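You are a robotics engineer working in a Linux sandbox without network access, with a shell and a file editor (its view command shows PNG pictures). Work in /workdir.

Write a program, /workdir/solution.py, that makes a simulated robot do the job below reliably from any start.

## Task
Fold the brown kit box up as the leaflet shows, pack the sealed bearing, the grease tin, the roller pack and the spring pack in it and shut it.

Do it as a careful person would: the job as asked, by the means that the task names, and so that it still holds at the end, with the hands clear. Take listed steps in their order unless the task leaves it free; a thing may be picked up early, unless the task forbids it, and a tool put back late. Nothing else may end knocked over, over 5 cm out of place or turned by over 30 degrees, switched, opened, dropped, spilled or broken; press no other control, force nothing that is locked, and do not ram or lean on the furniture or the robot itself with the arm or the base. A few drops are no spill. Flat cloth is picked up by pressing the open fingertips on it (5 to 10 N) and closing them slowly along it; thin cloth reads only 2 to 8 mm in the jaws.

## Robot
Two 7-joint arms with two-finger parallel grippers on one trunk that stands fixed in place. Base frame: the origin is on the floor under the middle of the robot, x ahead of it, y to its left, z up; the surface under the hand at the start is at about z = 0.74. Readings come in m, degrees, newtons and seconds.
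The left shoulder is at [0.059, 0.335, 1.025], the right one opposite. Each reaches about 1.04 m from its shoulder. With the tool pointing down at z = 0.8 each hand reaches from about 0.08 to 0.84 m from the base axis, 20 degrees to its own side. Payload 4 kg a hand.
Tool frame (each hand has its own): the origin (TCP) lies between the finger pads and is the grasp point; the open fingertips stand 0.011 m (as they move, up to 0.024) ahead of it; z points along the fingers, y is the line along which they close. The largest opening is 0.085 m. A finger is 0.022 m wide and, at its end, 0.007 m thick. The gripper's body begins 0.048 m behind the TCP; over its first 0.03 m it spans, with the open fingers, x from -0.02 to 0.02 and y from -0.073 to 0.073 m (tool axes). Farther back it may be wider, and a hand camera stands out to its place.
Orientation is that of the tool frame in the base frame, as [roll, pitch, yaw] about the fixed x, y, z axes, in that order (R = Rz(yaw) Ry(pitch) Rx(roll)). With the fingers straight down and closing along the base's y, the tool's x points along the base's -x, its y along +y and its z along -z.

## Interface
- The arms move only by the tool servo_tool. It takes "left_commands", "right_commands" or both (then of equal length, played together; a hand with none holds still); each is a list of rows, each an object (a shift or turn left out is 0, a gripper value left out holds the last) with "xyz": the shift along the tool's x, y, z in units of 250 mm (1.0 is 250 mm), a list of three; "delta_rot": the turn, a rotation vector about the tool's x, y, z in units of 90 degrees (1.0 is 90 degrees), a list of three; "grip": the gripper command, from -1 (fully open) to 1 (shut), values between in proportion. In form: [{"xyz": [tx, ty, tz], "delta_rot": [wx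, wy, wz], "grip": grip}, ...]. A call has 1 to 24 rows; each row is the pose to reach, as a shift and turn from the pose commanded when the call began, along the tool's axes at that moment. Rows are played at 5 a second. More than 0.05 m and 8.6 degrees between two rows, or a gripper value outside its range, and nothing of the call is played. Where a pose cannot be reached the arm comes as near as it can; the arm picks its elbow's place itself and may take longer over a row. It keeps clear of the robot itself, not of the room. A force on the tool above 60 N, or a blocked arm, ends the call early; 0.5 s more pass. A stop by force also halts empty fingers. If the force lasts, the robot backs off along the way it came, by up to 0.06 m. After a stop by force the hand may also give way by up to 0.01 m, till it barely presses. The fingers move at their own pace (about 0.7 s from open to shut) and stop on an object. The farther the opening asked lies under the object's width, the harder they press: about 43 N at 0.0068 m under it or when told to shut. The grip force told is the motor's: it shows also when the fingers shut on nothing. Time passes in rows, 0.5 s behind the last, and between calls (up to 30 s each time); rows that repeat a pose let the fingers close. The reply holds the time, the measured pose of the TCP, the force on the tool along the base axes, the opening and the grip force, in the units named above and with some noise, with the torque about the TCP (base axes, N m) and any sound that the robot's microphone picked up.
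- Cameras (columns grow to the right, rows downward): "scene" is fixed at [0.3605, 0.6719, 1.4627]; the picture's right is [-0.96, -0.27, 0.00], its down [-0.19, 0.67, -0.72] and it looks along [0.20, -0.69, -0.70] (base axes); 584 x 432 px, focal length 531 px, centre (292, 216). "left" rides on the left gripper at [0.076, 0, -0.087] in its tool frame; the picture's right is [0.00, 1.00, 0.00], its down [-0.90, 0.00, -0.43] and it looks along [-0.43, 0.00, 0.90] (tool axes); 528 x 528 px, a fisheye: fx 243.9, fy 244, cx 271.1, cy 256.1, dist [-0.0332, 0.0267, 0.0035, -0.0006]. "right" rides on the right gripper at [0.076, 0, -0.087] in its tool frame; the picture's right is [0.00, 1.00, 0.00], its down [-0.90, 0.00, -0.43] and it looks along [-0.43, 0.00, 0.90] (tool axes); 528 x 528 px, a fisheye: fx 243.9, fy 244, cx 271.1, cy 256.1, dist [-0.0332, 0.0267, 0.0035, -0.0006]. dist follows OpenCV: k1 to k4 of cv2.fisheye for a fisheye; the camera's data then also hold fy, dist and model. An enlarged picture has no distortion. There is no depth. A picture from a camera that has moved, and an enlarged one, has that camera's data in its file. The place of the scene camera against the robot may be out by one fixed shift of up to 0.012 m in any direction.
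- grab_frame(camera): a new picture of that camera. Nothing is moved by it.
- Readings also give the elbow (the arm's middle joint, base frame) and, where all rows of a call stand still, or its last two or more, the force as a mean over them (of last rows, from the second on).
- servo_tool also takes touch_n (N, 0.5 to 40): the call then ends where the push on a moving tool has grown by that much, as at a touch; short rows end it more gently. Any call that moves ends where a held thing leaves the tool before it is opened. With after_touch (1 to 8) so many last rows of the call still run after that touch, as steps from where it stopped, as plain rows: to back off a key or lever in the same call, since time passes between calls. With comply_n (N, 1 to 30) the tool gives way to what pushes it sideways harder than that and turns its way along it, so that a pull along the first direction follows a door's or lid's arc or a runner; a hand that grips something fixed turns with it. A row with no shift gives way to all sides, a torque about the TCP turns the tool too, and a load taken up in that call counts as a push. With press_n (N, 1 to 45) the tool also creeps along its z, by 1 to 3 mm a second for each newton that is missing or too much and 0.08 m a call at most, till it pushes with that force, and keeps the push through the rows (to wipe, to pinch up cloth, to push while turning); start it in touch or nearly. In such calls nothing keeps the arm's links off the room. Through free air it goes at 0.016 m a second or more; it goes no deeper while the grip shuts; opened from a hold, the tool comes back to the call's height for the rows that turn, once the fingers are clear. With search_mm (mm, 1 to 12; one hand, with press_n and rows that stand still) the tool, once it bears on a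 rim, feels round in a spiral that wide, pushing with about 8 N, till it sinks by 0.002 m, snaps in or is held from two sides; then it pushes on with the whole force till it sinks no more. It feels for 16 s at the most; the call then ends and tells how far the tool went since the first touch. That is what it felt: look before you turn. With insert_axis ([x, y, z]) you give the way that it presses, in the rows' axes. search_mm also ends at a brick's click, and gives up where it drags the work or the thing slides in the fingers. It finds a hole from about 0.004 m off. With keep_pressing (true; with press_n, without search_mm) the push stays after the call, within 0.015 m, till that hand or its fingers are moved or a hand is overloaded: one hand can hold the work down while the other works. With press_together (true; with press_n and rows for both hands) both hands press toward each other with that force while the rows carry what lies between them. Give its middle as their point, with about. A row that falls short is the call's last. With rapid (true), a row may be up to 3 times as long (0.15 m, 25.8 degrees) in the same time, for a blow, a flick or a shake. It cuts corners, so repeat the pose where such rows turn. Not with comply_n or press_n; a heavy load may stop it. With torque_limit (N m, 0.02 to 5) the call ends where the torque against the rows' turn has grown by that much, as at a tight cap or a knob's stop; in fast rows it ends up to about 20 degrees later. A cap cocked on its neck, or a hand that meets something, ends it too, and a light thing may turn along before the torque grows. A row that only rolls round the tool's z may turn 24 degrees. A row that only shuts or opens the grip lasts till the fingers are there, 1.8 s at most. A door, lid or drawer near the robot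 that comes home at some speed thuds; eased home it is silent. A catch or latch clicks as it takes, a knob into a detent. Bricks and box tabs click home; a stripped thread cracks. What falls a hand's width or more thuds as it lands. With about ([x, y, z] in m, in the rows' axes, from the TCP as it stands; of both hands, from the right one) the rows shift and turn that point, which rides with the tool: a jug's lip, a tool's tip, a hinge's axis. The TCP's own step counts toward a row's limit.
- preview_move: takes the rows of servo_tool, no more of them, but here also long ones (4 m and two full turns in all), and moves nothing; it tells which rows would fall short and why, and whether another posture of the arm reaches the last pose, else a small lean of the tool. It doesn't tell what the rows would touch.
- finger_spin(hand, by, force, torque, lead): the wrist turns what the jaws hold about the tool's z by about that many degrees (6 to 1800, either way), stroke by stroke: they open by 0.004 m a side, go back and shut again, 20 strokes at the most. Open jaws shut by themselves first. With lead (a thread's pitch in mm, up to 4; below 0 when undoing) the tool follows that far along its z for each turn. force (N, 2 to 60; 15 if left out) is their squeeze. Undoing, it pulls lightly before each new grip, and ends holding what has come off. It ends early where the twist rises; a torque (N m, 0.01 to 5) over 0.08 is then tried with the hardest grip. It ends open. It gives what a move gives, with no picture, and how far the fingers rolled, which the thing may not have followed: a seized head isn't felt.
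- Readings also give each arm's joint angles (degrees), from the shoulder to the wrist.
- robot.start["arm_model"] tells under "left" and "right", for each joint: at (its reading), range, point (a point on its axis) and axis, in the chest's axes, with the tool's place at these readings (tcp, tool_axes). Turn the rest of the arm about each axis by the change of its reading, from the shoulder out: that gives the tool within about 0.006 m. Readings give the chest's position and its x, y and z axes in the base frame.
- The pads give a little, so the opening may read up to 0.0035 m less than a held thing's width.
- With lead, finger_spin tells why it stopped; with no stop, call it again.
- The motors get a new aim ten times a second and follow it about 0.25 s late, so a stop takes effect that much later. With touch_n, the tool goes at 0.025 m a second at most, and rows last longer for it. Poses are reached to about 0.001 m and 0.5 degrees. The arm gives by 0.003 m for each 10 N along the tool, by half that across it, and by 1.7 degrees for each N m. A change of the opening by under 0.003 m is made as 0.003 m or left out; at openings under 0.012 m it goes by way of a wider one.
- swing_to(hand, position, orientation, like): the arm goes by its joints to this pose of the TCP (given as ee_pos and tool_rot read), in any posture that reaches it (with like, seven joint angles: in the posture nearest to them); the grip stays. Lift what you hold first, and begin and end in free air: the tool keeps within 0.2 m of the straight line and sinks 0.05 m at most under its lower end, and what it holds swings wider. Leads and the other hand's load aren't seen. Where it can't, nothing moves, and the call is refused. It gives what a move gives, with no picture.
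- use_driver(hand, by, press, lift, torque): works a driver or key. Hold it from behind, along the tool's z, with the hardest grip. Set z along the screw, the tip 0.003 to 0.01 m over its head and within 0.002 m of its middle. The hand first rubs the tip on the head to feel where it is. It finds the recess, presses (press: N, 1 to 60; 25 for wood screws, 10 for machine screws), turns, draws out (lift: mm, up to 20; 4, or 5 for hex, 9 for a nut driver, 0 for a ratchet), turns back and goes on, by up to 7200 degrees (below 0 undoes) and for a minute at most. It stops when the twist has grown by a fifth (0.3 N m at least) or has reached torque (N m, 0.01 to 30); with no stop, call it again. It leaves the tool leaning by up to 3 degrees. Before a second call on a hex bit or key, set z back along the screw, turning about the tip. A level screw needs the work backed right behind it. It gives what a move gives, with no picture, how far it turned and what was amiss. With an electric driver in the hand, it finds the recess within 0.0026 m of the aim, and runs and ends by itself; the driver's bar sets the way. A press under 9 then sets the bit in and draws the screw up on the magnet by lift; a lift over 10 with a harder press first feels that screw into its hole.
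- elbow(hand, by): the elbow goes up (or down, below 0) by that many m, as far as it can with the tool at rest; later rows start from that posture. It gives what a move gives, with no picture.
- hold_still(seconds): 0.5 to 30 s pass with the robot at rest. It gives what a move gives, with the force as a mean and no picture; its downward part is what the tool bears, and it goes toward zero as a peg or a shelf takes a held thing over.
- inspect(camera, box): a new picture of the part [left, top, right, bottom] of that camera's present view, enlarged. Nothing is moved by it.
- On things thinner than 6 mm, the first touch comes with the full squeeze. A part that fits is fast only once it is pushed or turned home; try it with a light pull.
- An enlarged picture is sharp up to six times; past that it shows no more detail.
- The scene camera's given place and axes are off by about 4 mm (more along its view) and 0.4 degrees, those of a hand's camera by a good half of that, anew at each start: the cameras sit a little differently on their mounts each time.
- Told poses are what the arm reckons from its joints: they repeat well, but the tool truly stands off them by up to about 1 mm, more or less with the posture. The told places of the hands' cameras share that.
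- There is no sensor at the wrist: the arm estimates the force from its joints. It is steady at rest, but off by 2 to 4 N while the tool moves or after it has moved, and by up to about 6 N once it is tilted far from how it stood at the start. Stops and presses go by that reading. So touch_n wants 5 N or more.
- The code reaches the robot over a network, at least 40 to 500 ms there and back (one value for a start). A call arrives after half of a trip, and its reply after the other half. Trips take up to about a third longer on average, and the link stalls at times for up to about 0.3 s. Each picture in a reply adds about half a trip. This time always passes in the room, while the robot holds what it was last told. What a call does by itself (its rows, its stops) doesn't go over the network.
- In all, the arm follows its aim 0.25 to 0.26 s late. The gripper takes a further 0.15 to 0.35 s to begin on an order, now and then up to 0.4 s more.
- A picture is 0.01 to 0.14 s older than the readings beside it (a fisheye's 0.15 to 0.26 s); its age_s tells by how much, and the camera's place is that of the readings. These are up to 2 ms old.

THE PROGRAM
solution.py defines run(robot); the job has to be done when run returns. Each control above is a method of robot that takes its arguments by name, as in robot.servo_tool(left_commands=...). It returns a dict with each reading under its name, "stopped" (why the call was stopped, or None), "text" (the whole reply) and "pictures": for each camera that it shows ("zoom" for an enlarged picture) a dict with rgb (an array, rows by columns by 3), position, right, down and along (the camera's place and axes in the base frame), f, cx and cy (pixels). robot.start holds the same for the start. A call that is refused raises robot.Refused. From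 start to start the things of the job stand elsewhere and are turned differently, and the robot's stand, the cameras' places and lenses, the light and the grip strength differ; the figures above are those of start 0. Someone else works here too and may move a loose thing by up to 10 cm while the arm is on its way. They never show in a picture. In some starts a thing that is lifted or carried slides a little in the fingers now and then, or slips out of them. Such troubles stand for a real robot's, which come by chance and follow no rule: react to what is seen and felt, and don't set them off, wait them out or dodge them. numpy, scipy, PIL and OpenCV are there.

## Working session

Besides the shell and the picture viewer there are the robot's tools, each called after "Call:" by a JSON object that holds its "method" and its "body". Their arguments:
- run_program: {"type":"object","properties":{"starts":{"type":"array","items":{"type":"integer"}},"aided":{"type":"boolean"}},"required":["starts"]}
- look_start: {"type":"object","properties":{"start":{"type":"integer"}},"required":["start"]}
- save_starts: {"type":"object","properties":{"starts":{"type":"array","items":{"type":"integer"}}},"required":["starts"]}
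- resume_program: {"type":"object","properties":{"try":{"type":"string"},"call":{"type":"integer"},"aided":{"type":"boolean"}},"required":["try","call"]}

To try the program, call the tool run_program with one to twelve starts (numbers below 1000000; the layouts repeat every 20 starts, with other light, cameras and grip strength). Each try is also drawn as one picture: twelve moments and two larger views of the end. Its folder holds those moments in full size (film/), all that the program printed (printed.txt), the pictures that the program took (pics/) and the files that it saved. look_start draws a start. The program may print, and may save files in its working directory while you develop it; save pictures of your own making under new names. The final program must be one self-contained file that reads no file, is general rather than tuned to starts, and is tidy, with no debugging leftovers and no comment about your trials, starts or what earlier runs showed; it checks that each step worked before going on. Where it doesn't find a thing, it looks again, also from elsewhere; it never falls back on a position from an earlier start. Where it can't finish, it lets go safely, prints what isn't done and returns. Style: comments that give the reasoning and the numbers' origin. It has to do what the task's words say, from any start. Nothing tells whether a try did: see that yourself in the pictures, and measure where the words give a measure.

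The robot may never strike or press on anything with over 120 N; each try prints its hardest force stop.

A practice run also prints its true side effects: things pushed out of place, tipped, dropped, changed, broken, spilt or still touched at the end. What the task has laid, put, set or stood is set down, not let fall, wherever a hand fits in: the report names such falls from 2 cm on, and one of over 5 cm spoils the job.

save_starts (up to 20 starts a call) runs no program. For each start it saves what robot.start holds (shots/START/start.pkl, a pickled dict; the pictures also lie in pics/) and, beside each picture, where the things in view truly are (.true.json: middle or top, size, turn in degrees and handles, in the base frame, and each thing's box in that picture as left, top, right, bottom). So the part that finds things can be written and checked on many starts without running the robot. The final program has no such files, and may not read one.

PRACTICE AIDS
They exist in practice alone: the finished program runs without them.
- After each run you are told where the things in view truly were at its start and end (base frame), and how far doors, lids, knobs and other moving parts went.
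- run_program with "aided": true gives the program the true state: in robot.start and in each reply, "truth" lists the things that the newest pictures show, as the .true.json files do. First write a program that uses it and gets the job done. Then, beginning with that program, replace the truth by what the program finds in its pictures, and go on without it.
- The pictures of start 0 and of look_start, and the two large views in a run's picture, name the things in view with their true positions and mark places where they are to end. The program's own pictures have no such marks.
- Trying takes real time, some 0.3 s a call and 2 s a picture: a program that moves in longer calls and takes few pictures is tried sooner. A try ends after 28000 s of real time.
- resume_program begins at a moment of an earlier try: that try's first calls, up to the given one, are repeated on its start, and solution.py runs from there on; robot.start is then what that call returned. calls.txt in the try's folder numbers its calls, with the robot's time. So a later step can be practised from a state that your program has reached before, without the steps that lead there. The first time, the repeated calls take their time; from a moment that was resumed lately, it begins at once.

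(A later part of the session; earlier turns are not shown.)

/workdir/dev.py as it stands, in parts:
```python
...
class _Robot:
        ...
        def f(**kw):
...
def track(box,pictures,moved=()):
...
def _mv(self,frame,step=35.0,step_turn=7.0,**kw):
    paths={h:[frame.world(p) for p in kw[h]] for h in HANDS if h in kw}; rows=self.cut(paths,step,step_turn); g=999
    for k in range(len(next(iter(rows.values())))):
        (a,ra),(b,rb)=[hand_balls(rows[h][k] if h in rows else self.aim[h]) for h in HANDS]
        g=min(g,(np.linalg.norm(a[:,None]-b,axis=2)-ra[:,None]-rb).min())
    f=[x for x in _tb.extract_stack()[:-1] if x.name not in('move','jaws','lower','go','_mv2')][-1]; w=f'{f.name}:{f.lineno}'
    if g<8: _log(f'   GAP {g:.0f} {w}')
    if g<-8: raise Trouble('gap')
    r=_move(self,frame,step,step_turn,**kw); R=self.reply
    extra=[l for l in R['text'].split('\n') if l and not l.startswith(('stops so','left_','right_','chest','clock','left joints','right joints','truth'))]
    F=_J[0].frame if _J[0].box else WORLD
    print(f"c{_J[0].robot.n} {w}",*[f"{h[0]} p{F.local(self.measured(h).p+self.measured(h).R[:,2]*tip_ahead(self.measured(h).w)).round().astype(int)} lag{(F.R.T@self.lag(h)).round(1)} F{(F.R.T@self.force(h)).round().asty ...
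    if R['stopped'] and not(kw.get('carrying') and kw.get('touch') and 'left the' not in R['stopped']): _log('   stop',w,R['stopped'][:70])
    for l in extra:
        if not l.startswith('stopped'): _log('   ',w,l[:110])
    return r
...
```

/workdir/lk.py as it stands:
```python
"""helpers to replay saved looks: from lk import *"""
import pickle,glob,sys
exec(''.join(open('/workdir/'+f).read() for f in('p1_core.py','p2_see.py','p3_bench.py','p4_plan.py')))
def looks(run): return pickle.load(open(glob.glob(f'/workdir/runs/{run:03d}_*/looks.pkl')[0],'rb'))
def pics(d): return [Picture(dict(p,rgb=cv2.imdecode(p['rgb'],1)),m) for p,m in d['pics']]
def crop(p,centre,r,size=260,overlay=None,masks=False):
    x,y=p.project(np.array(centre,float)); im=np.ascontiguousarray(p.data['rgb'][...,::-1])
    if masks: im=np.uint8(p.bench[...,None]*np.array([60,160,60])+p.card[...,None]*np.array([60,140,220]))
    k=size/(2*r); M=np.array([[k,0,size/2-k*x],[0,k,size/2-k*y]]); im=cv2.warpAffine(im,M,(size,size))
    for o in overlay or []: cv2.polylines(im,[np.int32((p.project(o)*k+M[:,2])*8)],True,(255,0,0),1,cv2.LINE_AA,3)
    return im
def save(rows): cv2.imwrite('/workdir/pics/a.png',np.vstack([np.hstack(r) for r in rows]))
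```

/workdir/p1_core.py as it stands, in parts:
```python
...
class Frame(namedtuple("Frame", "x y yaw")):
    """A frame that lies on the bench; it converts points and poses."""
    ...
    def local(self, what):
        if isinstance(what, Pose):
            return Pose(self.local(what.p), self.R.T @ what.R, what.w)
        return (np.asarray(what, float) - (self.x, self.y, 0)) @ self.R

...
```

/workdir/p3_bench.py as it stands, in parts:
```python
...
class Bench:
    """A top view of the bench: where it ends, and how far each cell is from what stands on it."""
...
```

Call:
{"method": "run_program", "body": {"starts": [17,7,9,2], "aided": true}}

```text
start 17: the program ran to its end; ended at 547 s after 283 calls; force stops 0; side effects: none; picture: runs/061_start17/film.png
truly, at the start (base frame, m): brown kit box middle [0.631, -0.03, 0.741], turned -167.0 degrees; sealed bearing middle [0.85, 0.191, 0.749], turned 72.0 degrees; brown kit box inside top [0.631, -0.032, 0.743], turned -167.0 degrees; grease tin middle [0.558, 0.323, 0.75], turned -114.0 degrees; roller pack middle [0.49, -0.393, 0.751], turned -32.0 degrees; spring pack middle [0.686, -0.403, 0.751], turned -96.0 degrees; brown kit box right back ear middle [0.552, -0.161, 0.741], turned to 0.0 degrees (shut 90.0, open 0.0); brown kit box right lid wing middle [0.586, -0.266, 0.741], turned to 0.0 degrees (shut 90.0, open 0.0); brown kit box right side middle [0.527, -0.053, 0.741], turned to 0.0 degrees (shut 90.0, open 0.0); brown kit box lid middle [0.679, -0.242, 0.741], turned to 0.0 degrees (shut 90.0, open 0.0); brown kit box right front ear middle [0.503, 0.056, 0.741], turned to -0.0 degrees (shut 90.0, open 0.0); brown kit box back wall middle [0.656, -0.138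, 0.741], turned to -0.0 degrees (shut 90.0, open 0.0); yellow plug middle [0.469, -0.452, 0.747], turned -90.0 degrees; brown kit box inner wall middle [0.594, 0.133, 0.741], turned to 0.0 degrees (shut 90.0, open 0.0); brown kit box wall top middle [0.6, 0.106, 0.741], turned to -0.0 degrees (shut 90.0, open 0.0); brown kit box lid flap middle [0.702, -0.341, 0.741], turned to 0.0 degrees (shut 90.0, open 0.0)
truly, at the end (base frame, m): brown kit box middle [0.543, 0.025, 0.742], turned 180.0 degrees; sealed bearing middle [0.85, 0.191, 0.749], turned 72.0 degrees; brown kit box inside top [0.543, 0.023, 0.743], turned 180.0 degrees; grease tin middle [0.558, 0.323, 0.75], turned -114.0 degrees; roller pack middle [0.49, -0.393, 0.751], turned -32.0 degrees; spring pack middle [0.686, -0.403, 0.751], turned -96.0 degrees; brown kit box wall top middle [0.543, 0.109, 0.791], turned to 90.5 degrees (shut 90.0, open 0.0); brown kit box inner wall middle [0.543, 0.105, 0.766], turned to 88.7 degrees (shut 90.0, open 0.0); brown kit box front wall middle [0.543, 0.112, 0.766], turned to 89.4 degrees (shut 90.0, open 0.0); brown kit box left back ear middle [0.597, -0.055, 0.766], turned to 97.4 degrees (shut 90.0, open 0.0); brown kit box left side middle [0.624, 0.025, 0.766], turned to 89.4 degrees (shut 90.0, open 0.0); brown kit box back wall middle [0.543, -0.086, 0.742], turned to -0.0 degrees (shut 90.0, open 0.0); brown kit box right back ear middle [0.488, -0.056, 0.766], turned to 95.2 degrees (shut 90.0, open 0.0); brown kit box right side middle [0.461, 0.025, 0.766], turned to 89.4 degrees (shut 90.0, open 0.0); brown kit box left lid wing middle [0.638, -0.196, 0.742], turned to 0.0 degrees (shut 90.0, open 0.0); brown kit box lid middle [0.542, -0.192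, 0.741], turned to 0.0 degrees (shut 90.0, open 0.0)
truly, parts that move: brown kit box right back ear turns from 90 (shut) to 0 (open) degrees: 0 at the start, -0.1 to 169.9 on the way, 95.2 at the end; brown kit box right lid wing turns from 90 (shut) to 0 (open) degrees: 0 at the start, 0 to 0 on the way, 0 at the end; brown kit box right side turns from 90 (shut) to 0 (open) degrees: 0 at the start, 0 to 133.7 on the way, 89.4 at the end; brown kit box lid turns from 90 (shut) to 0 (open) degrees: 0 at the start, -0.1 to 0.1 on the way, 0 at the end; brown kit box right front ear turns from 90 (shut) to 0 (open) degrees: -0 at the start, -0 to 169.4 on the way, 89.6 at the end; brown kit box back wall turns from 90 (shut) to 0 (open) degrees: -0 at the start, -0.1 to 0.2 on the way, -0 at the end; brown kit box inner wall turns from 90 (shut) to 0 (open) degrees: 0 at the start, 0 to 108.4 on the way, 88.7 at the end; brown kit box wall top turns from 90 (shut) to 0 (open) degrees: -0 at the start, -0 to 98.7 on the way, 90.5 at the end
Not done: a move was stopped: stopped in row 2 (left hand): the arm was blocked (arm near the other arm); the commanded pose is now the measured one

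start 7: the program ran to its end; ended at 701 s after 375 calls; force stops 0; side effects: none; picture: runs/061_start7/film.png
truly, at the start (base frame, m): brown kit box middle [0.458, 0.094, 0.741], turned 153.0 degrees; sealed bearing middle [0.368, 0.309, 0.749], turned 176.0 degrees; brown kit box inside top [0.458, 0.092, 0.743], turned 153.0 degrees; grease tin middle [0.668, 0.3, 0.75], turned 169.0 degrees; roller pack middle [0.361, -0.284, 0.751], turned 72.0 degrees; spring pack middle [0.516, -0.277, 0.751], turned -130.0 degrees; brown kit box left back ear middle [0.503, -0.053, 0.741], turned to 0.0 degrees (shut 90.0, open 0.0); brown kit box left lid wing middle [0.445, -0.146, 0.741], turned to 0.0 degrees (shut 90.0, open 0.0); brown kit box inner wall middle [0.533, 0.243, 0.741], turned to 0.0 degrees (shut 90.0, open 0.0); brown kit box wall top middle [0.521, 0.218, 0.741], turned to -0.0 degrees (shut 90.0, open 0.0); brown kit box left side middle [0.553, 0.046, 0.741], turned to -0.0 degrees (shut 90.0, open 0.0); brown kit box front wall middle [0.508, 0.193, 0.741], turned to -0.0 degrees (shut 90.0, open 0.0); brown kit box back wall middle [0.408, -0.005, 0.741], turned to -0.0 degrees (shut 90.0, open 0.0); brown kit box lid middle [0.361, -0.1, 0.741], turned to -0.0 degrees (shut 90.0, open 0.0); brown kit box right front ear middle [0.414, 0.242, 0.741], turned to -0.0 degrees (shut 90.0, open 0.0); box leaflet middle [0.798, -0.013, 0.873], turned -105.0 degrees
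truly, at the end (base frame, m): brown kit box middle [0.49, 0.085, 0.742], turned 180.0 degrees; sealed bearing middle [0.368, 0.309, 0.749], turned 176.0 degrees; brown kit box inside top [0.49, 0.084, 0.743], turned 180.0 degrees; grease tin middle [0.668, 0.3, 0.75], turned 169.0 degrees; roller pack middle [0.365, -0.335, 0.751], turned 72.0 degrees; spring pack middle [0.525, -0.339, 0.751], turned -132.0 degrees; brown kit box inner wall middle [0.49, 0.214, 0.797], turned to 12.9 degrees (shut 90.0, open 0.0); brown kit box right front ear middle [0.427, 0.169, 0.775], turned to 89.7 degrees (shut 90.0, open 0.0); brown kit box wall top middle [0.49, 0.215, 0.769], turned to 50.6 degrees (shut 90.0, open 0.0); brown kit box right back ear middle [0.425, 0.003, 0.774], turned to 91.4 degrees (shut 90.0, open 0.0); brown kit box front wall middle [0.49, 0.193, 0.754], turned to 29.5 degrees (shut 90.0, open 0.0); brown kit box left front ear middle [0.553, 0.169, 0.775], turned to 89.4 degrees (shut 90.0, open 0.0); brown kit box right side middle [0.399, 0.085, 0.765], turned to 69.2 degrees (shut 90.0, open 0.0); brown kit box right lid wing middle [0.393, -0.135, 0.742], turned to 0.0 degrees (shut 90.0, open 0.0); brown kit box back wall middle [0.49, -0.026, 0.742], turned to -0.0 degrees (shut 90.0, open 0.0); brown kit box lid middle [0.489, -0.132, 0.741], turned to 0.0 degrees (shut 90.0, open 0.0)
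truly, parts that move: brown kit box left back ear turns from 90 (shut) to 0 (open) degrees: 0 at the start, -0.1 to 169.5 on the way, 90.3 at the end; brown kit box left lid wing turns from 90 (shut) to 0 (open) degrees: 0 at the start, 0 to 0 on the way, 0 at the end; brown kit box inner wall turns from 90 (shut) to 0 (open) degrees: 0 at the start, 0 to 38.1 on the way, 12.9 at the end; brown kit box wall top turns from 90 (shut) to 0 (open) degrees: -0 at the start, -0 to 98.9 on the way, 50.6 at the end; brown kit box left side turns from 90 (shut) to 0 (open) degrees: -0 at the start, -0 to 133.4 on the way, 68 at the end; brown kit box front wall turns from 90 (shut) to 0 (open) degrees: -0 at the start, -0 to 97.7 on the way, 29.5 at the end; brown kit box back wall turns from 90 (shut) to 0 (open) degrees: -0 at the start, -0.7 to 0.1 on the way, -0 at the end; brown kit box lid turns from 90 (shut) to 0 (open) degrees: -0 at the start, -0.1 to 0.1 on the way, 0 at the end
Not done: the tabs are not in their slots

start 9: the program ran to its end; ended at 1110 s after 459 calls; force stops 0; side effects: none; picture: runs/061_start9/film.png
truly, at the start (base frame, m): brown kit box middle [0.439, 0.063, 0.741], turned 149.0 degrees; sealed bearing middle [0.48, 0.36, 0.749], turned 136.0 degrees; brown kit box inside top [0.438, 0.062, 0.743], turned 149.0 degrees; grease tin middle [0.704, 0.237, 0.75], turned 138.0 degrees; roller pack middle [0.33, -0.337, 0.751], turned -32.0 degrees; spring pack middle [0.518, -0.227, 0.751], turned -83.0 degrees; brown kit box wall top middle [0.511, 0.182, 0.741], turned to -0.0 degrees (shut 90.0, open 0.0); brown kit box inner wall middle [0.526, 0.206, 0.741], turned to 0.0 degrees (shut 90.0, open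 0.0); brown kit box front wall middle [0.497, 0.158, 0.741], turned to -0.0 degrees (shut 90.0, open 0.0); brown kit box right front ear middle [0.407, 0.215, 0.741], turned to -0.0 degrees (shut 90.0, open 0.0); brown kit box left front ear middle [0.588, 0.104, 0.741], turned to -0.0 degrees (shut 90.0, open 0.0); brown kit box left back ear middle [0.471, -0.086, 0.741], turned to 0.0 degrees (shut 90.0, open 0.0); brown kit box left lid wing middle [0.405, -0.175, 0.741], turned to 0.0 degrees (shut 90.0, open 0.0); brown kit box right side middle [0.348, 0.119, 0.741], turned to 0.0 degrees (shut 90.0, open 0.0); brown kit box left side middle [0.529, 0.008, 0.741], turned to -0.0 degrees (shut 90.0, open 0.0); brown kit box back wall middle [0.381, -0.031, 0.741], turned to -0.0 degrees (shut 90.0, open 0.0)
truly, at the end (base frame, m): brown kit box middle [0.441, 0.073, 0.741], turned -180.0 degrees; sealed bearing middle [0.475, 0.095, 0.752], turned 135.0 degrees; brown kit box inside top [0.441, 0.072, 0.743], turned -180.0 degrees; grease tin middle [0.41, 0.095, 0.753], turned 139.0 degrees; roller pack middle [0.407, 0.033, 0.754], turned 1.0 degrees; spring pack middle [0.475, 0.033, 0.754], turned 2.0 degrees; brown kit box lid flap middle [0.442, -0.2, 0.867], turned to 52.3 degrees (shut 90.0, open 0.0); brown kit box left lid wing middle [0.531, -0.122, 0.821], turned to 47.8 degrees (shut 90.0, open 0.0); brown kit box lid middle [0.442, -0.126, 0.807], turned to -0.6 degrees (shut 90.0, open 0.0); brown kit box wall top middle [0.441, 0.157, 0.791], turned to 86.1 degrees (shut 90.0, open 0.0); brown kit box right lid wing middle [0.352, -0.122, 0.821], turned to 47.7 degrees (shut 90.0, open 0.0); brown kit box left side middle [0.523, 0.073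, 0.766], turned to 89.0 degrees (shut 90.0, open 0.0); brown kit box inner wall middle [0.441, 0.153, 0.767], turned to 93.1 degrees (shut 90.0, open 0.0); box leaflet middle [0.731, -0.091, 0.873], turned -89.0 degrees; brown kit box left back ear middle [0.496, -0.007, 0.766], turned to 96.1 degrees (shut 90.0, open 0.0); brown kit box back wall middle [0.441, -0.035, 0.754], turned to 30.5 degrees (shut 90.0, open 0.0)
truly, parts that move: brown kit box wall top turns from 90 (shut) to 0 (open) degrees: -0 at the start, -0 to 97.5 on the way, 86.1 at the end; brown kit box inner wall turns from 90 (shut) to 0 (open) degrees: 0 at the start, 0 to 108.9 on the way, 93.1 at the end; brown kit box front wall turns from 90 (shut) to 0 (open) degrees: -0 at the start, -0 to 96.9 on the way, 89.4 at the end; brown kit box right front ear turns from 90 (shut) to 0 (open) degrees: -0 at the start, -1 to 172 on the way, 89.6 at the end; brown kit box left front ear turns from 90 (shut) to 0 (open) degrees: -0 at the start, -0 to 169.4 on the way, 89.6 at the end; brown kit box left back ear turns from 90 (shut) to 0 (open) degrees: 0 at the start, -0.1 to 171.1 on the way, 96.1 at the end; brown kit box left lid wing turns from 90 (shut) to 0 (open) degrees: 0 at the start, 0 to 94.6 on the way, 47.8 at the end; brown kit box right side turns from 90 (shut) to 0 (open) degrees: 0 at the start, 0 to 134.6 on the way, 89 at the end
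Not done: a round part was not found

start 2: the program ran to its end; ended at 842 s after 438 calls; force stops 0; side effects: none; picture: runs/061_start2/film.png
truly, at the start (base frame, m): brown kit box middle [0.442, 0.012, 0.741], turned -171.0 degrees; sealed bearing middle [0.335, 0.273, 0.749], turned 129.0 degrees; brown kit box inside top [0.443, 0.011, 0.743], turned -171.0 degrees; grease tin middle [0.564, 0.254, 0.75], turned -94.0 degrees; roller pack middle [0.705, -0.345, 0.751], turned 140.0 degrees; spring pack middle [0.317, -0.372, 0.751], turned -89.0 degrees; brown kit box left front ear middle [0.529, 0.14, 0.741], turned to -0.0 degrees (shut 90.0, open 0.0); brown kit box wall top middle [0.421, 0.15, 0.741], turned to -0.0 degrees (shut 90.0, open 0.0); brown kit box front wall middle [0.425, 0.122, 0.741], turned to -0.0 degrees (shut 90.0, open 0.0); brown kit box inner wall middle [0.416, 0.177, 0.741], turned to 0.0 degrees (shut 90.0, open 0.0); brown kit box left side middle [0.547, 0.029, 0.741], turned to 0.0 degrees (shut 90.0, open 0.0); brown kit box lid middle [0.476, -0.202, 0.741], turned to 0.0 degrees (shut 90.0, open 0.0); brown kit box lid flap middle [0.492, -0.302, 0.741], turned to 0.0 degrees (shut 90.0, open 0.0); brown kit box left lid wing middle [0.572, -0.19, 0.741], turned to 0.0 degrees (shut 90.0, open 0.0); brown kit box right lid wing middle [0.382, -0.221, 0.741], turned to 0.0 degrees (shut 90.0, open 0.0); brown kit box back wall middle [0.46, -0.098, 0.741], turned to -0.0 degrees (shut 90.0, open 0.0)
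truly, at the end (base frame, m): brown kit box middle [0.44, 0.012, 0.741], turned -173.0 degrees; sealed bearing middle [0.404, 0.031, 0.752], turned 137.0 degrees; brown kit box inside top [0.44, 0.01, 0.743], turned -173.0 degrees; grease tin middle [0.471, 0.038, 0.753], turned -89.0 degrees; roller pack middle [0.48, -0.023, 0.754], turned -173.0 degrees; spring pack middle [0.41, -0.03, 0.754], turned 6.0 degrees; brown kit box lid flap middle [0.473, -0.261, 0.865], turned to 51.8 degrees (shut 90.0, open 0.0); brown kit box left lid wing middle [0.553, -0.173, 0.818], turned to 46.7 degrees (shut 90.0, open 0.0); brown kit box lid middle [0.464, -0.188, 0.805], turned to 2.3 degrees (shut 90.0, open 0.0); brown kit box wall top middle [0.43, 0.095, 0.791], turned to 86.3 degrees (shut 90.0, open 0.0); brown kit box right lid wing middle [0.374, -0.194, 0.818], turned to 46.8 degrees (shut 90.0, open 0.0); brown kit box left back ear middle [0.504, -0.062, 0.766], turned to 94.5 degrees (shut 90.0, open 0.0); brown kit box front wall middle [0.43, 0.098, 0.766], turned to 89.4 degrees (shut 90.0, open 0.0); brown kit box inner wall middle [0.431, 0.091, 0.767], turned to 92.9 degrees (shut 90.0, open 0.0); brown kit box left side middle [0.521, 0.021, 0.766], turned to 89.0 degrees (shut 90.0, open 0.0); brown kit box back wall middle [0.453, -0.096, 0.753], turned to 27.5 degrees (shut 90.0, open 0.0)
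truly, parts that move: brown kit box left front ear turns from 90 (shut) to 0 (open) degrees: -0 at the start, -0.2 to 169 on the way, 89.6 at the end; brown kit box wall top turns from 90 (shut) to 0 (open) degrees: -0 at the start, -0 to 98.9 on the way, 86.3 at the end; brown kit box front wall turns from 90 (shut) to 0 (open) degrees: -0 at the start, -0 to 97.8 on the way, 89.4 at the end; brown kit box inner wall turns from 90 (shut) to 0 (open) degrees: 0 at the start, 0 to 108.4 on the way, 92.9 at the end; brown kit box left side turns from 90 (shut) to 0 (open) degrees: 0 at the start, 0 to 134.2 on the way, 89 at the end; brown kit box lid turns from 90 (shut) to 0 (open) degrees: 0 at the start, -0.2 to 13.7 on the way, 2.3 at the end; brown kit box lid flap turns from 90 (shut) to 0 (open) degrees: 0 at the start, -1.1 to 104 on the way, 51.8 at the end; brown kit box left lid wing turns from 90 (shut) to 0 (open) degrees: 0 at the start, 0 to 94.3 on the way, 46.7 at the end
Not done: a round part was not found
```

```bash
cd /workdir; cat > lg.sh <<'E'
#!/bin/bash
# compact log of a run: lg.sh RUN[_startN] [from-look] [width]
sed -E 's/ c[0-9]+ t[0-9]+//; s/arrange\///; s/pack\/survey/ps/; s/ \([-0-9]+,[-0-9]+,[-0-9]+\) err/ /' /workdir/runs/*$1*/log.txt | awk -v n=${2:-0} '/^#/{k=substr($1,2)+0} k>=n' | grep -v "survey (.*) $\|ps (.*) $\|   moved [sgr]\|GAP [0-9]* fold_side" | cut -c1-${3:-110} | awk '!s[$0]++' | tr -s ' ' | sed 's/ look / /' | tr '\n' '|'; echo
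E
./lg.sh 061_start17 14; tail -5 runs/061_start17/moves.txt | cut -c1-200; tail -3 runs/061_start17/calls.txt; echo; ./lg.sh 061_start7 12 | cut -c1-1800
```

```text
#14 (0.1,-1.5,0.2) F=50/49 T=16/11 I=-1/6 |#15 (0.7,-1.1,-0.1) F=91/90 T=80/79 I=100/100 Fs=90/89 Ns=90/89 | seat_tabs:1295 heard: click, click|#16 (0.9,-0.7,-0.2) T=90/92 I=90/87 | place [544. 26. -0.] cost 0 [('p', 490, -394), ('p', 686, -404), ('r', 558, 320), ('r', 847, 190)]|#18 (0.9,-0.9,-0.2) |
c278 pinch_ear:1209 r p[ 81 -64  26] lag[-0.1  0.6  0.2] F[ 0  0 -1] w45.2 
c279 pinch_ear:1210 r p[ 79 -60  26] lag[0.5 0.7 0.2] F[ 0  0 -1] w8.8 
c280 pinch_ear:1211 r p[  77 -105  100] lag[-0.  -0.1 -0.1] F[1 1 0] w44.4 
c282 let_go:994 l p[15 82 22] lag[-0.1 -0.5 -0.1] F[-1  0  0] w23.6 
c283 rise:884 l p[ 15  83 230] lag[-0.6  0.2 -0.2] F[-1  1  0] w23.6 r p[  71 -115  230] lag[0.2 0.7 0.3] F[2 1 0] w31.2 
281 543.2 s servo_tool
282 545.2 s servo_tool
283 547.2 s servo_tool

#12 (-0.2,0.6,-0.1) Fs=28 |#13 (-0.4,-0.8,-0.3) Fs=77 |#14 (-0.3,-0.6,-0.3) Nf=82/91 |#15 (-0.3,-0.2,-0.2) Ff=91/91 |#16 (-0.0,-0.0,-0.2) Nb=97/92 |#17 (-0.1,0.1,-0.2) Fb=99 |#18 (-0.1,0.2,-0.2) F=5/-0 T=0/11 I=6/3 Nf=91/91 |#19 (-0.3,-0.0,-0.2) F=49/49 T=16/12 I=-3/3 | roll_front:1274 left hand out of reach, approached as far as the arm can: row 8 (row 8: joint 1, 6 at its | moved brown kit box [0.499, 0.114, 0.741] -> [0.492, 0.067, 0.742] tilt 0|#20 LOST (6.7,47.0,0.1) F=90/28 T=80/51 I=100/13 Fb=99/90 Ns=90/69 |#21 (0.2,-0.1,0.0) F=27/28 I=-20/13 | place [490. 88. 0.] cost 228 [('p', 360, -284), ('p', 525, -338), ('r', 368, 310), ('r', 669, 301)]| carry p [ 360. -284. 72.] -> [ 364. -336. 72.] True| place [488. 84. 0.] cost 105 [('p', 523, -340), ('p', 364, -336), ('r', 368, 310), ('r', 668, 300)]|#24 (-0.1,-0.6,-0.0) | moved brown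 kit box [0.492, 0.067, 0.742] -> [0.49, 0.085, 0.742] tilt 0|#25 (-0.5,0.1,-0.3) |#26 (-0.6,-0.9,-0.3) F=22/30 T=90/51 I=90/13 |#27 (-0.3,-0.8,-0.3) |#28 (-0.7,-0.9,-0.3) |#29 (-0.8,-0.9,-0.2) |
```

```bash
cd /workdir; grep "out of reach" runs/061_start7/moves.txt | cut -c1-520; grep roll_front runs/061_start7/moves.txt | cut -c1-130 | sed 's/roll_front//' | head -26; grep place runs/061_start7/log.txt | cut -c1-50; sed -n 1272,1275p solution.py
```

```text
c260 roll_front:1274 l p[  0 145  98] lag[ 0.1 15.4 29.9] F[ 0 -2 -1] w78.5  left hand out of reach, approached as far as the arm can: row 8 (row 8: joint 1, 6 at its end (1 is at the shoulder); short by 0.005 m and 5.0 degrees)
c253 :1264 l p[  0 165 135] lag[ 0.3 -0.1 -0.3] F[ 0 -1  1] w0.0 r p[  1 -85 110] lag[ 0.6 -1.3 -0.4] F[-1  1  1] w85.0 
c254 :1265 r p[  1 -85  61] lag[ 0.6 -0.6 -0.8] F[ 0 -1  2] w85.0 
c255 :1266 r p[  1 -84  37] lag[ 0.9 -0.   3.4] F[1 1 9] w74.0 
c256 :1267 l p[ -1 165  61] lag[-0.6  0.2 -0.7] F[ 0 -1  0] w0.0 
c258 :1268 l p[ 1 52 30] lag[ 0.8 -3.1  3.5] F[-2 -3  8] w0.0 
c259 :1270 l p[  0 135 125] lag[-0.1  0.3  0.1] F[-1 -1 -1] w0.0 
c260 :1274 l p[  0 145  98] lag[ 0.1 15.4 29.9] F[ 0 -2 -1] w78.5  left hand out of reach, approached as far as the arm 
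c261 :1277 l p[ 0 93 90] lag[ 0.2 17.  20.8] F[-1  0  0] w75.2 
c262 :1277 l p[ 0 95 75] lag[-0.2 18.7 21.5] F[-1  0  0] w52.5 
c263 :1277 l p[ 0 93 69] lag[-0.2 18.8 20.6] F[-3 -1  0] w47.5 
c264 :1277 l p[ 0 92 62] lag[ 0.5 19.5 20.3] F[ 0 -1  1] w42.5 
c265 :1277 l p[ 0 93 56] lag[-0.3 19.9 19.4] F[ 0 -1  1] w38.7 
c266 :1277 l p[ 0 97 51] lag[ 0.1 21.5 20. ] F[0 1 2] w34.0 
c267 :1277 l p[  0 101  47] lag[ 0.1 22.8 20.8] F[1 4 6] w26.7 
c269 :1277 l p[ 0 77 21] lag[ 0.3 -0.5 -1.1] F[-1 -1  1] w18.7 
c270 :1277 l p[ 0 80 19] lag[ 0.4 -0.7 -0.5] F[0 0 1] w12.0 
c271 :1277 l p[ 1 83 18] lag[ 0.8 -0.5  0.2] F[0 0 3] w7.3 
c272 :1279 l p[ 1 80 17] lag[ 0.9 -0.2 -0.7] F[0 0 0] w36.0 
c273 :1282 l p[ 1 79  9] lag[ 0.6 -0.4 -0.3] F[0 1 3] w36.0 
c274 :1282 l p[ 0 75 10] lag[-0.  -1.8  1.2] F[-2  0  4] w23.2 
c275 :1282 l p[ 0 77 11] lag[ 0.2 -2.   1. ] F[-1 -3  3] w18.5 
c276 :1282 l p[ 0 80 11] lag[ 0.5 -1.3  0.9] F[-1 -2  2] w15.2 
c277 :1282 l p[ 0 80 12] lag[ 0.5 -2.5  1.3] F[-2 -5  3] w13.2 
c278 :1282 l p[ 1 80 13] lag[ 0.6 -3.   2.6] F[-4 -4  7] w12.0 
c279 :1282 l p[ 0 82 11] lag[ 0.3 -1.4  4.2] F[-3 -2 11] w11.5 
c280 :1286 l p[ 1 81 10] lag[ 0.6 -0.1 -0.6] F[2 0 0] w53.5 
   place [460.  84.   0.] cost 391 [('p', 516, -27
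   place [498. 115.  -9.] cost 185 [('p', 360, -28
   place [499. 115.  -9.] cost 185 [('p', 360, -28
   place [490.  88.   0.] cost 228 [('p', 360, -28
   place [488.  84.   0.] cost 105 [('p', 523, -34
        self.box.update({"front wall": 51.0, "wall top": 42.0, "inner wall": 27.0})
        # The outer finger backs the wall while the inner one follows the panel round.
        self.move(left=[jaws_between((130, 130), (165, 60)), jaws_between((115, 110), (145, 32))])
        for inner, outer in (((63, 106), 36), ((62, 80), 34), ((56, 68), 33), ((52, 56), 32), ((52, 45), 30),
```

```bash
cd /workdir; python3 - <<'E'
import pickle,numpy as np,cv2,glob
S=pickle.load(open('shots/17/start.pkl','rb'))
for h in('left','right'):
    m=S['arm_model'][h]; print(h,m['range']); 
m=S['arm_model']['left']; P=np.array(m['point']); print(np.round(P,3).tolist(), np.round(m['axis'],2).tolist(), m['at'])
fs=sorted(glob.glob('runs/061_start17/film/*')); print([f.split('/')[-1] for f in fs])
ims=[cv2.imread(f) for f in fs[-4:]]; ims=[cv2.resize(i,(400,300)) for i in ims if i is not None]; cv2.imwrite('pics/a.png',np.hstack(ims))
E
grep -c . runs/054_*/moves.txt; grep "roll_front" runs/054_*/moves.txt | cut -c1-150 | sed 's/roll_front//' | sed -n '7,23p'
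```

```text
left [[-175.0, 175.0], [-126.0, 126.0], [-175.0, 175.0], [2.0, 145.0], [-175.0, 175.0], [-117.0, 117.0], [-175.0, 175.0]]
right [[-175.0, 175.0], [-126.0, 126.0], [-175.0, 175.0], [2.0, 145.0], [-175.0, 175.0], [-117.0, 117.0], [-175.0, 175.0]]
[[0.06, 0.33, -0.128], [0.061, 0.335, 0.0], [0.134, 0.326, 0.197], [0.202, 0.305, 0.395], [0.363, 0.175, 0.369], [0.446, 0.112, 0.355], [0.447, 0.111, 0.188]] [[0.0, 0.0, -1.0], [0.21, 0.98, 0.0], [0.34, -0.07, 0.94], [0.58, 0.8, -0.15], [0.79, -0.6, -0.13], [0.6, 0.8, 0.0], [0.0, 0.0, -1.0]] [12.26, 20.4, -25.23, 78.99, 8.68, 82.44, 142.73]
['00_0s.png', '01_36s.png', '02_63s.png', '03_89s.png', '04_117s.png', '05_148s.png', '06_185s.png', '07_233s.png', '08_293s.png', '09_365s.png', '10_455s.png', '11_547s.png']
411
c263 :1268 l p[  1 131  72] lag[0.6 0.5 0.5] F[2 0 0] w84.3 
c264 :1271 l p[ 1 76 71] lag[0.5 0.7 0.1] F[1 4 1] w74.9 
c265 :1271 l p[ 0 76 58] lag[0.3 0.9 0.4] F[1 1 1] w53.2 
c266 :1271 l p[ 0 72 50] lag[-0.1  0.8 -0.2] F[1 3 0] w47.3 
c267 :1271 l p[ 0 69 44] lag[ 0.4 -0.1 -0.4] F[1 1 0] w42.0 
c268 :1271 l p[ 0 70 38] lag[ 0.4  0.4 -0.2] F[1 3 1] w39.9 
c270 :1271 l p[ 0 70 32] lag[ 0.4 -0.5  0.9] F[2 0 3] w33.3 
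c271 :1271 l p[ 0 74 28] lag[ 0.  -0.4  1.4] F[2 0 4] w28.0 
c272 :1271 l p[ 0 78 24] lag[0.  0.2 1.5] F[0 0 4] w19.2 
c273 :1271 l p[ 0 78 23] lag[ 0.1 -3.1  3.6] F[ 1 -4  6] w19.2 
c274 :1271 l p[ 0 78 24] lag[ 0.2 -5.5  5.7] F[-1 -6 12] w18.9 
c275 :1273 l p[ 0 80 17] lag[-0.3 -0.1 -0.5] F[ 1 -1  2] w36.0 
c276 :1276 l p[ 1 79  9] lag[ 0.5 -0.5  0.1] F[ 2 -1  3] w36.0 
c277 :1276 l p[ 0 75  8] lag[-0.5 -1.6 -0.9] F[ 1 -1  1] w25.2 
c278 :1276 l p[ 0 79  9] lag[ 0.1  0.4 -0.5] F[ 1  0 -1] w23.4 
c279 :1276 l p[ 0 81 10] lag[ 0.4  0.3 -0.3] F[ 4 -1 -2] w19.9 
c280 :1276 l p[ 0 83 10] lag[ 0.2 -0.  -0.6] F[ 1 -1  0] w17.5 
```

View /workdir/pics/a.png

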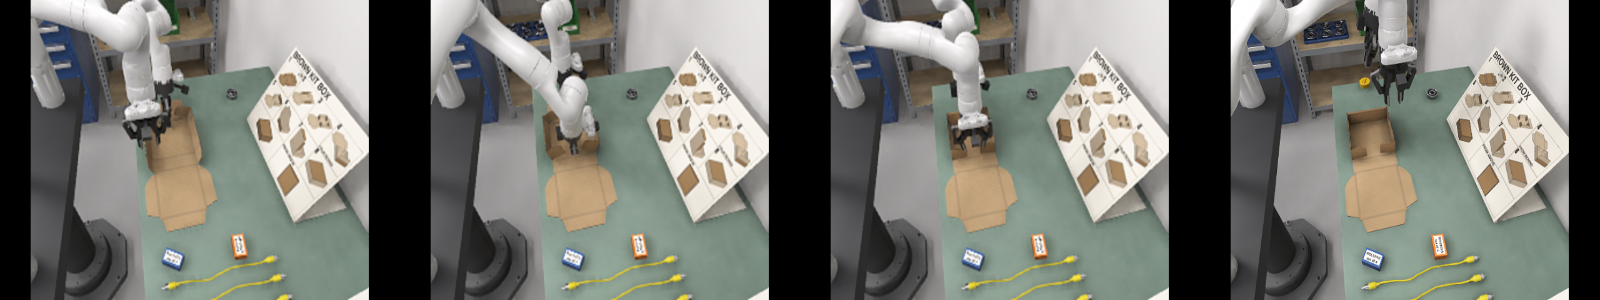

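```bash
cd /workdir; sed -i 's/ w{self.measured(h).w:.1f}" for h in paths\]/ w{self.measured(h).w:.1f} q{np.round(R[h+chr(95)+"joint angles"]).astype(int).tolist()}".replace(", ",",") for h in paths]/' dev.py; sed -i "s/R\[h+chr(95)+\"joint angles\"\]/R[h+'_joint angles']/" dev.py; sed -i "s/def looks(run): return pickle.load(open(glob.glob(f'\/workdir\/runs\/{run:03d}_\*\/looks.pkl')\[0\],'rb'))/def looks(run): return pickle.load(open(glob.glob(f'\/workdir\/runs\/*{run}*\/looks.pkl' if isinstance(run,str) else f'\/workdir\/runs\/{run:03d}_*\/looks.pkl')[0],'rb'))/" lk.py
./lg.sh 061_start9 0 70 | cut -c1-2400; echo; ./lg.sh 061_start2 20 70 | cut -c1-900
```

```text
 place [438. 76. 0.] cost 287 [('p', 519, -227), ('p', 330, -341)| carry p [ 519. -227. 99.] -> [ 516. -348. -81.] True| place [438. 76. 0.] cost 167 [('p', 330, -340), ('p', 516, -348)|#2 (-0.9,-0.3,-0.1) |#3 (-1.4,-0.1,-0.0) Ns=32/30 |#4 (-1.5,-0.0,-0.1) Ns=72/70 |#6 (-1.1,-0.2,-0.0) | moved brown kit box [0.439, 0.063, 0.741] -> [0.439, 0.077, 0.742] |#7 (-0.6,-1.2,-0.0) |#8 (-0.1,-1.2,-0.1) Fs=33 |#9 (0.1,-1.1,-0.1) Fs=70 |#10 (-0.9,-1.3,-0.1) Nf=91/93 |#11 (-0.7,-1.1,-0.1) Ff=92/92 |#12 (-0.5,-0.6,-0.0) Nb=97/92 |#13 (-0.4,-0.3,-0.0) Fb=97 |#14 (-0.4,-0.8,0.0) F=6/0 T=0/6 I=5/10 |#15 (-0.4,-1.1,0.0) F=50/49 T=16/8 I=-1/11 |#16 (-0.4,-0.7,-0.0) F=84/90 T=80/78 I=108/101 Fs=90/89 Ns=90/89 | seat_tabs:1295 heard: click, click|#17 (0.3,-0.3,-0.1) T=90/91 I=90/88 | place [440. 76. -0.] cost 0 [('p', 516, -348), ('p', 330, -340), |#19 (0.2,-0.6,-0.1) |#20 (-0.2,-0.5,0.2) B=28 L=-2/-1 Nb=90/96 |#21 (-0.4,-1.3,-0.0) B=31 L=-0/-1 Fw=48 |#22 (0.3,-0.5,0.2) B=30 L=1/-0 Nw=46/48 |#23 (0.4,-0.6,0.2) T=90/86 I=90/93 B=30 L=-0/-1 P=49/52 |#24 ps (0.4,-0.3,0.2) Fw=47/48 | carry p [ 330. -340. -36.] -> [407. 35. 0.] True|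 carry p [ 516. -350. 93.] -> [475. 35. 0.] True| carry r [479. 360. 0.] -> [474. 94. 0.] True| carry r [705. 237. 0.] -> [408. 94. 0.] True|

#20 (-0.0,0.5,-0.9) B=31 L=0/2 Fw=46 |#21 (0.5,-0.2,-0.9) B=31 L=1/2 Nw=47/47 |#22 (0.4,0.0,-1.3) B=29 L=0/2 P=54/52 |#23 ps (1.1,1.2,-0.5) B=29/28 Fw=47/47 Fb=90/96 | carry p [ 317. -370. 92.] -> [412. -28. 6.] True| carry p [ 702. -344. -42.] -> [479. -21. 6.] True| carry r [566. 256. 0.] -> [471. 39. 6.] True|#29 ps (1.0,1.6,-0.5) Fs=90/89 | carry r [335. 274. 0.] -> [406. 32. 6.] True|
```

```bash
cd /workdir; python3 - <<'E'
from lk import *
rows=[]
for r in ('061_start9','061_start2'):
    d=looks(r)[-1]; P=pics(d); b=track(d['box'],P); print(len(P))
    F=Frame(b['x'],b['y'],b['yaw'])
    for n in (4,6,8,10):
        B=Bench(P[:n],b); print(n,[(p.kind.name[0],*F.local((p.x,p.y,0))[:2].round().astype(int).tolist()) for p in B.parts])
    c=(b['x'],b['y'],20); rows+=[[crop(p,c,65,200) for p in P[:8]],[crop(p,c,65,200,masks=True) for p in P[:8]]]
save(rows)
E
```

```text
10
4 [('p', 32, -38), ('r', 33, 20), ('r', -32, 22)]
6 [('p', 33, -39), ('r', 33, 20)]
8 []
10 [('p', 33, -38), ('p', -33, -40), ('r', 33, 20)]
10
4 []
6 [('p', 34, -36), ('p', -35, -35)]
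8 [('p', 34, -37), ('p', -35, -36)]
10 [('p', -35, -36), ('p', 35, -37)]
```

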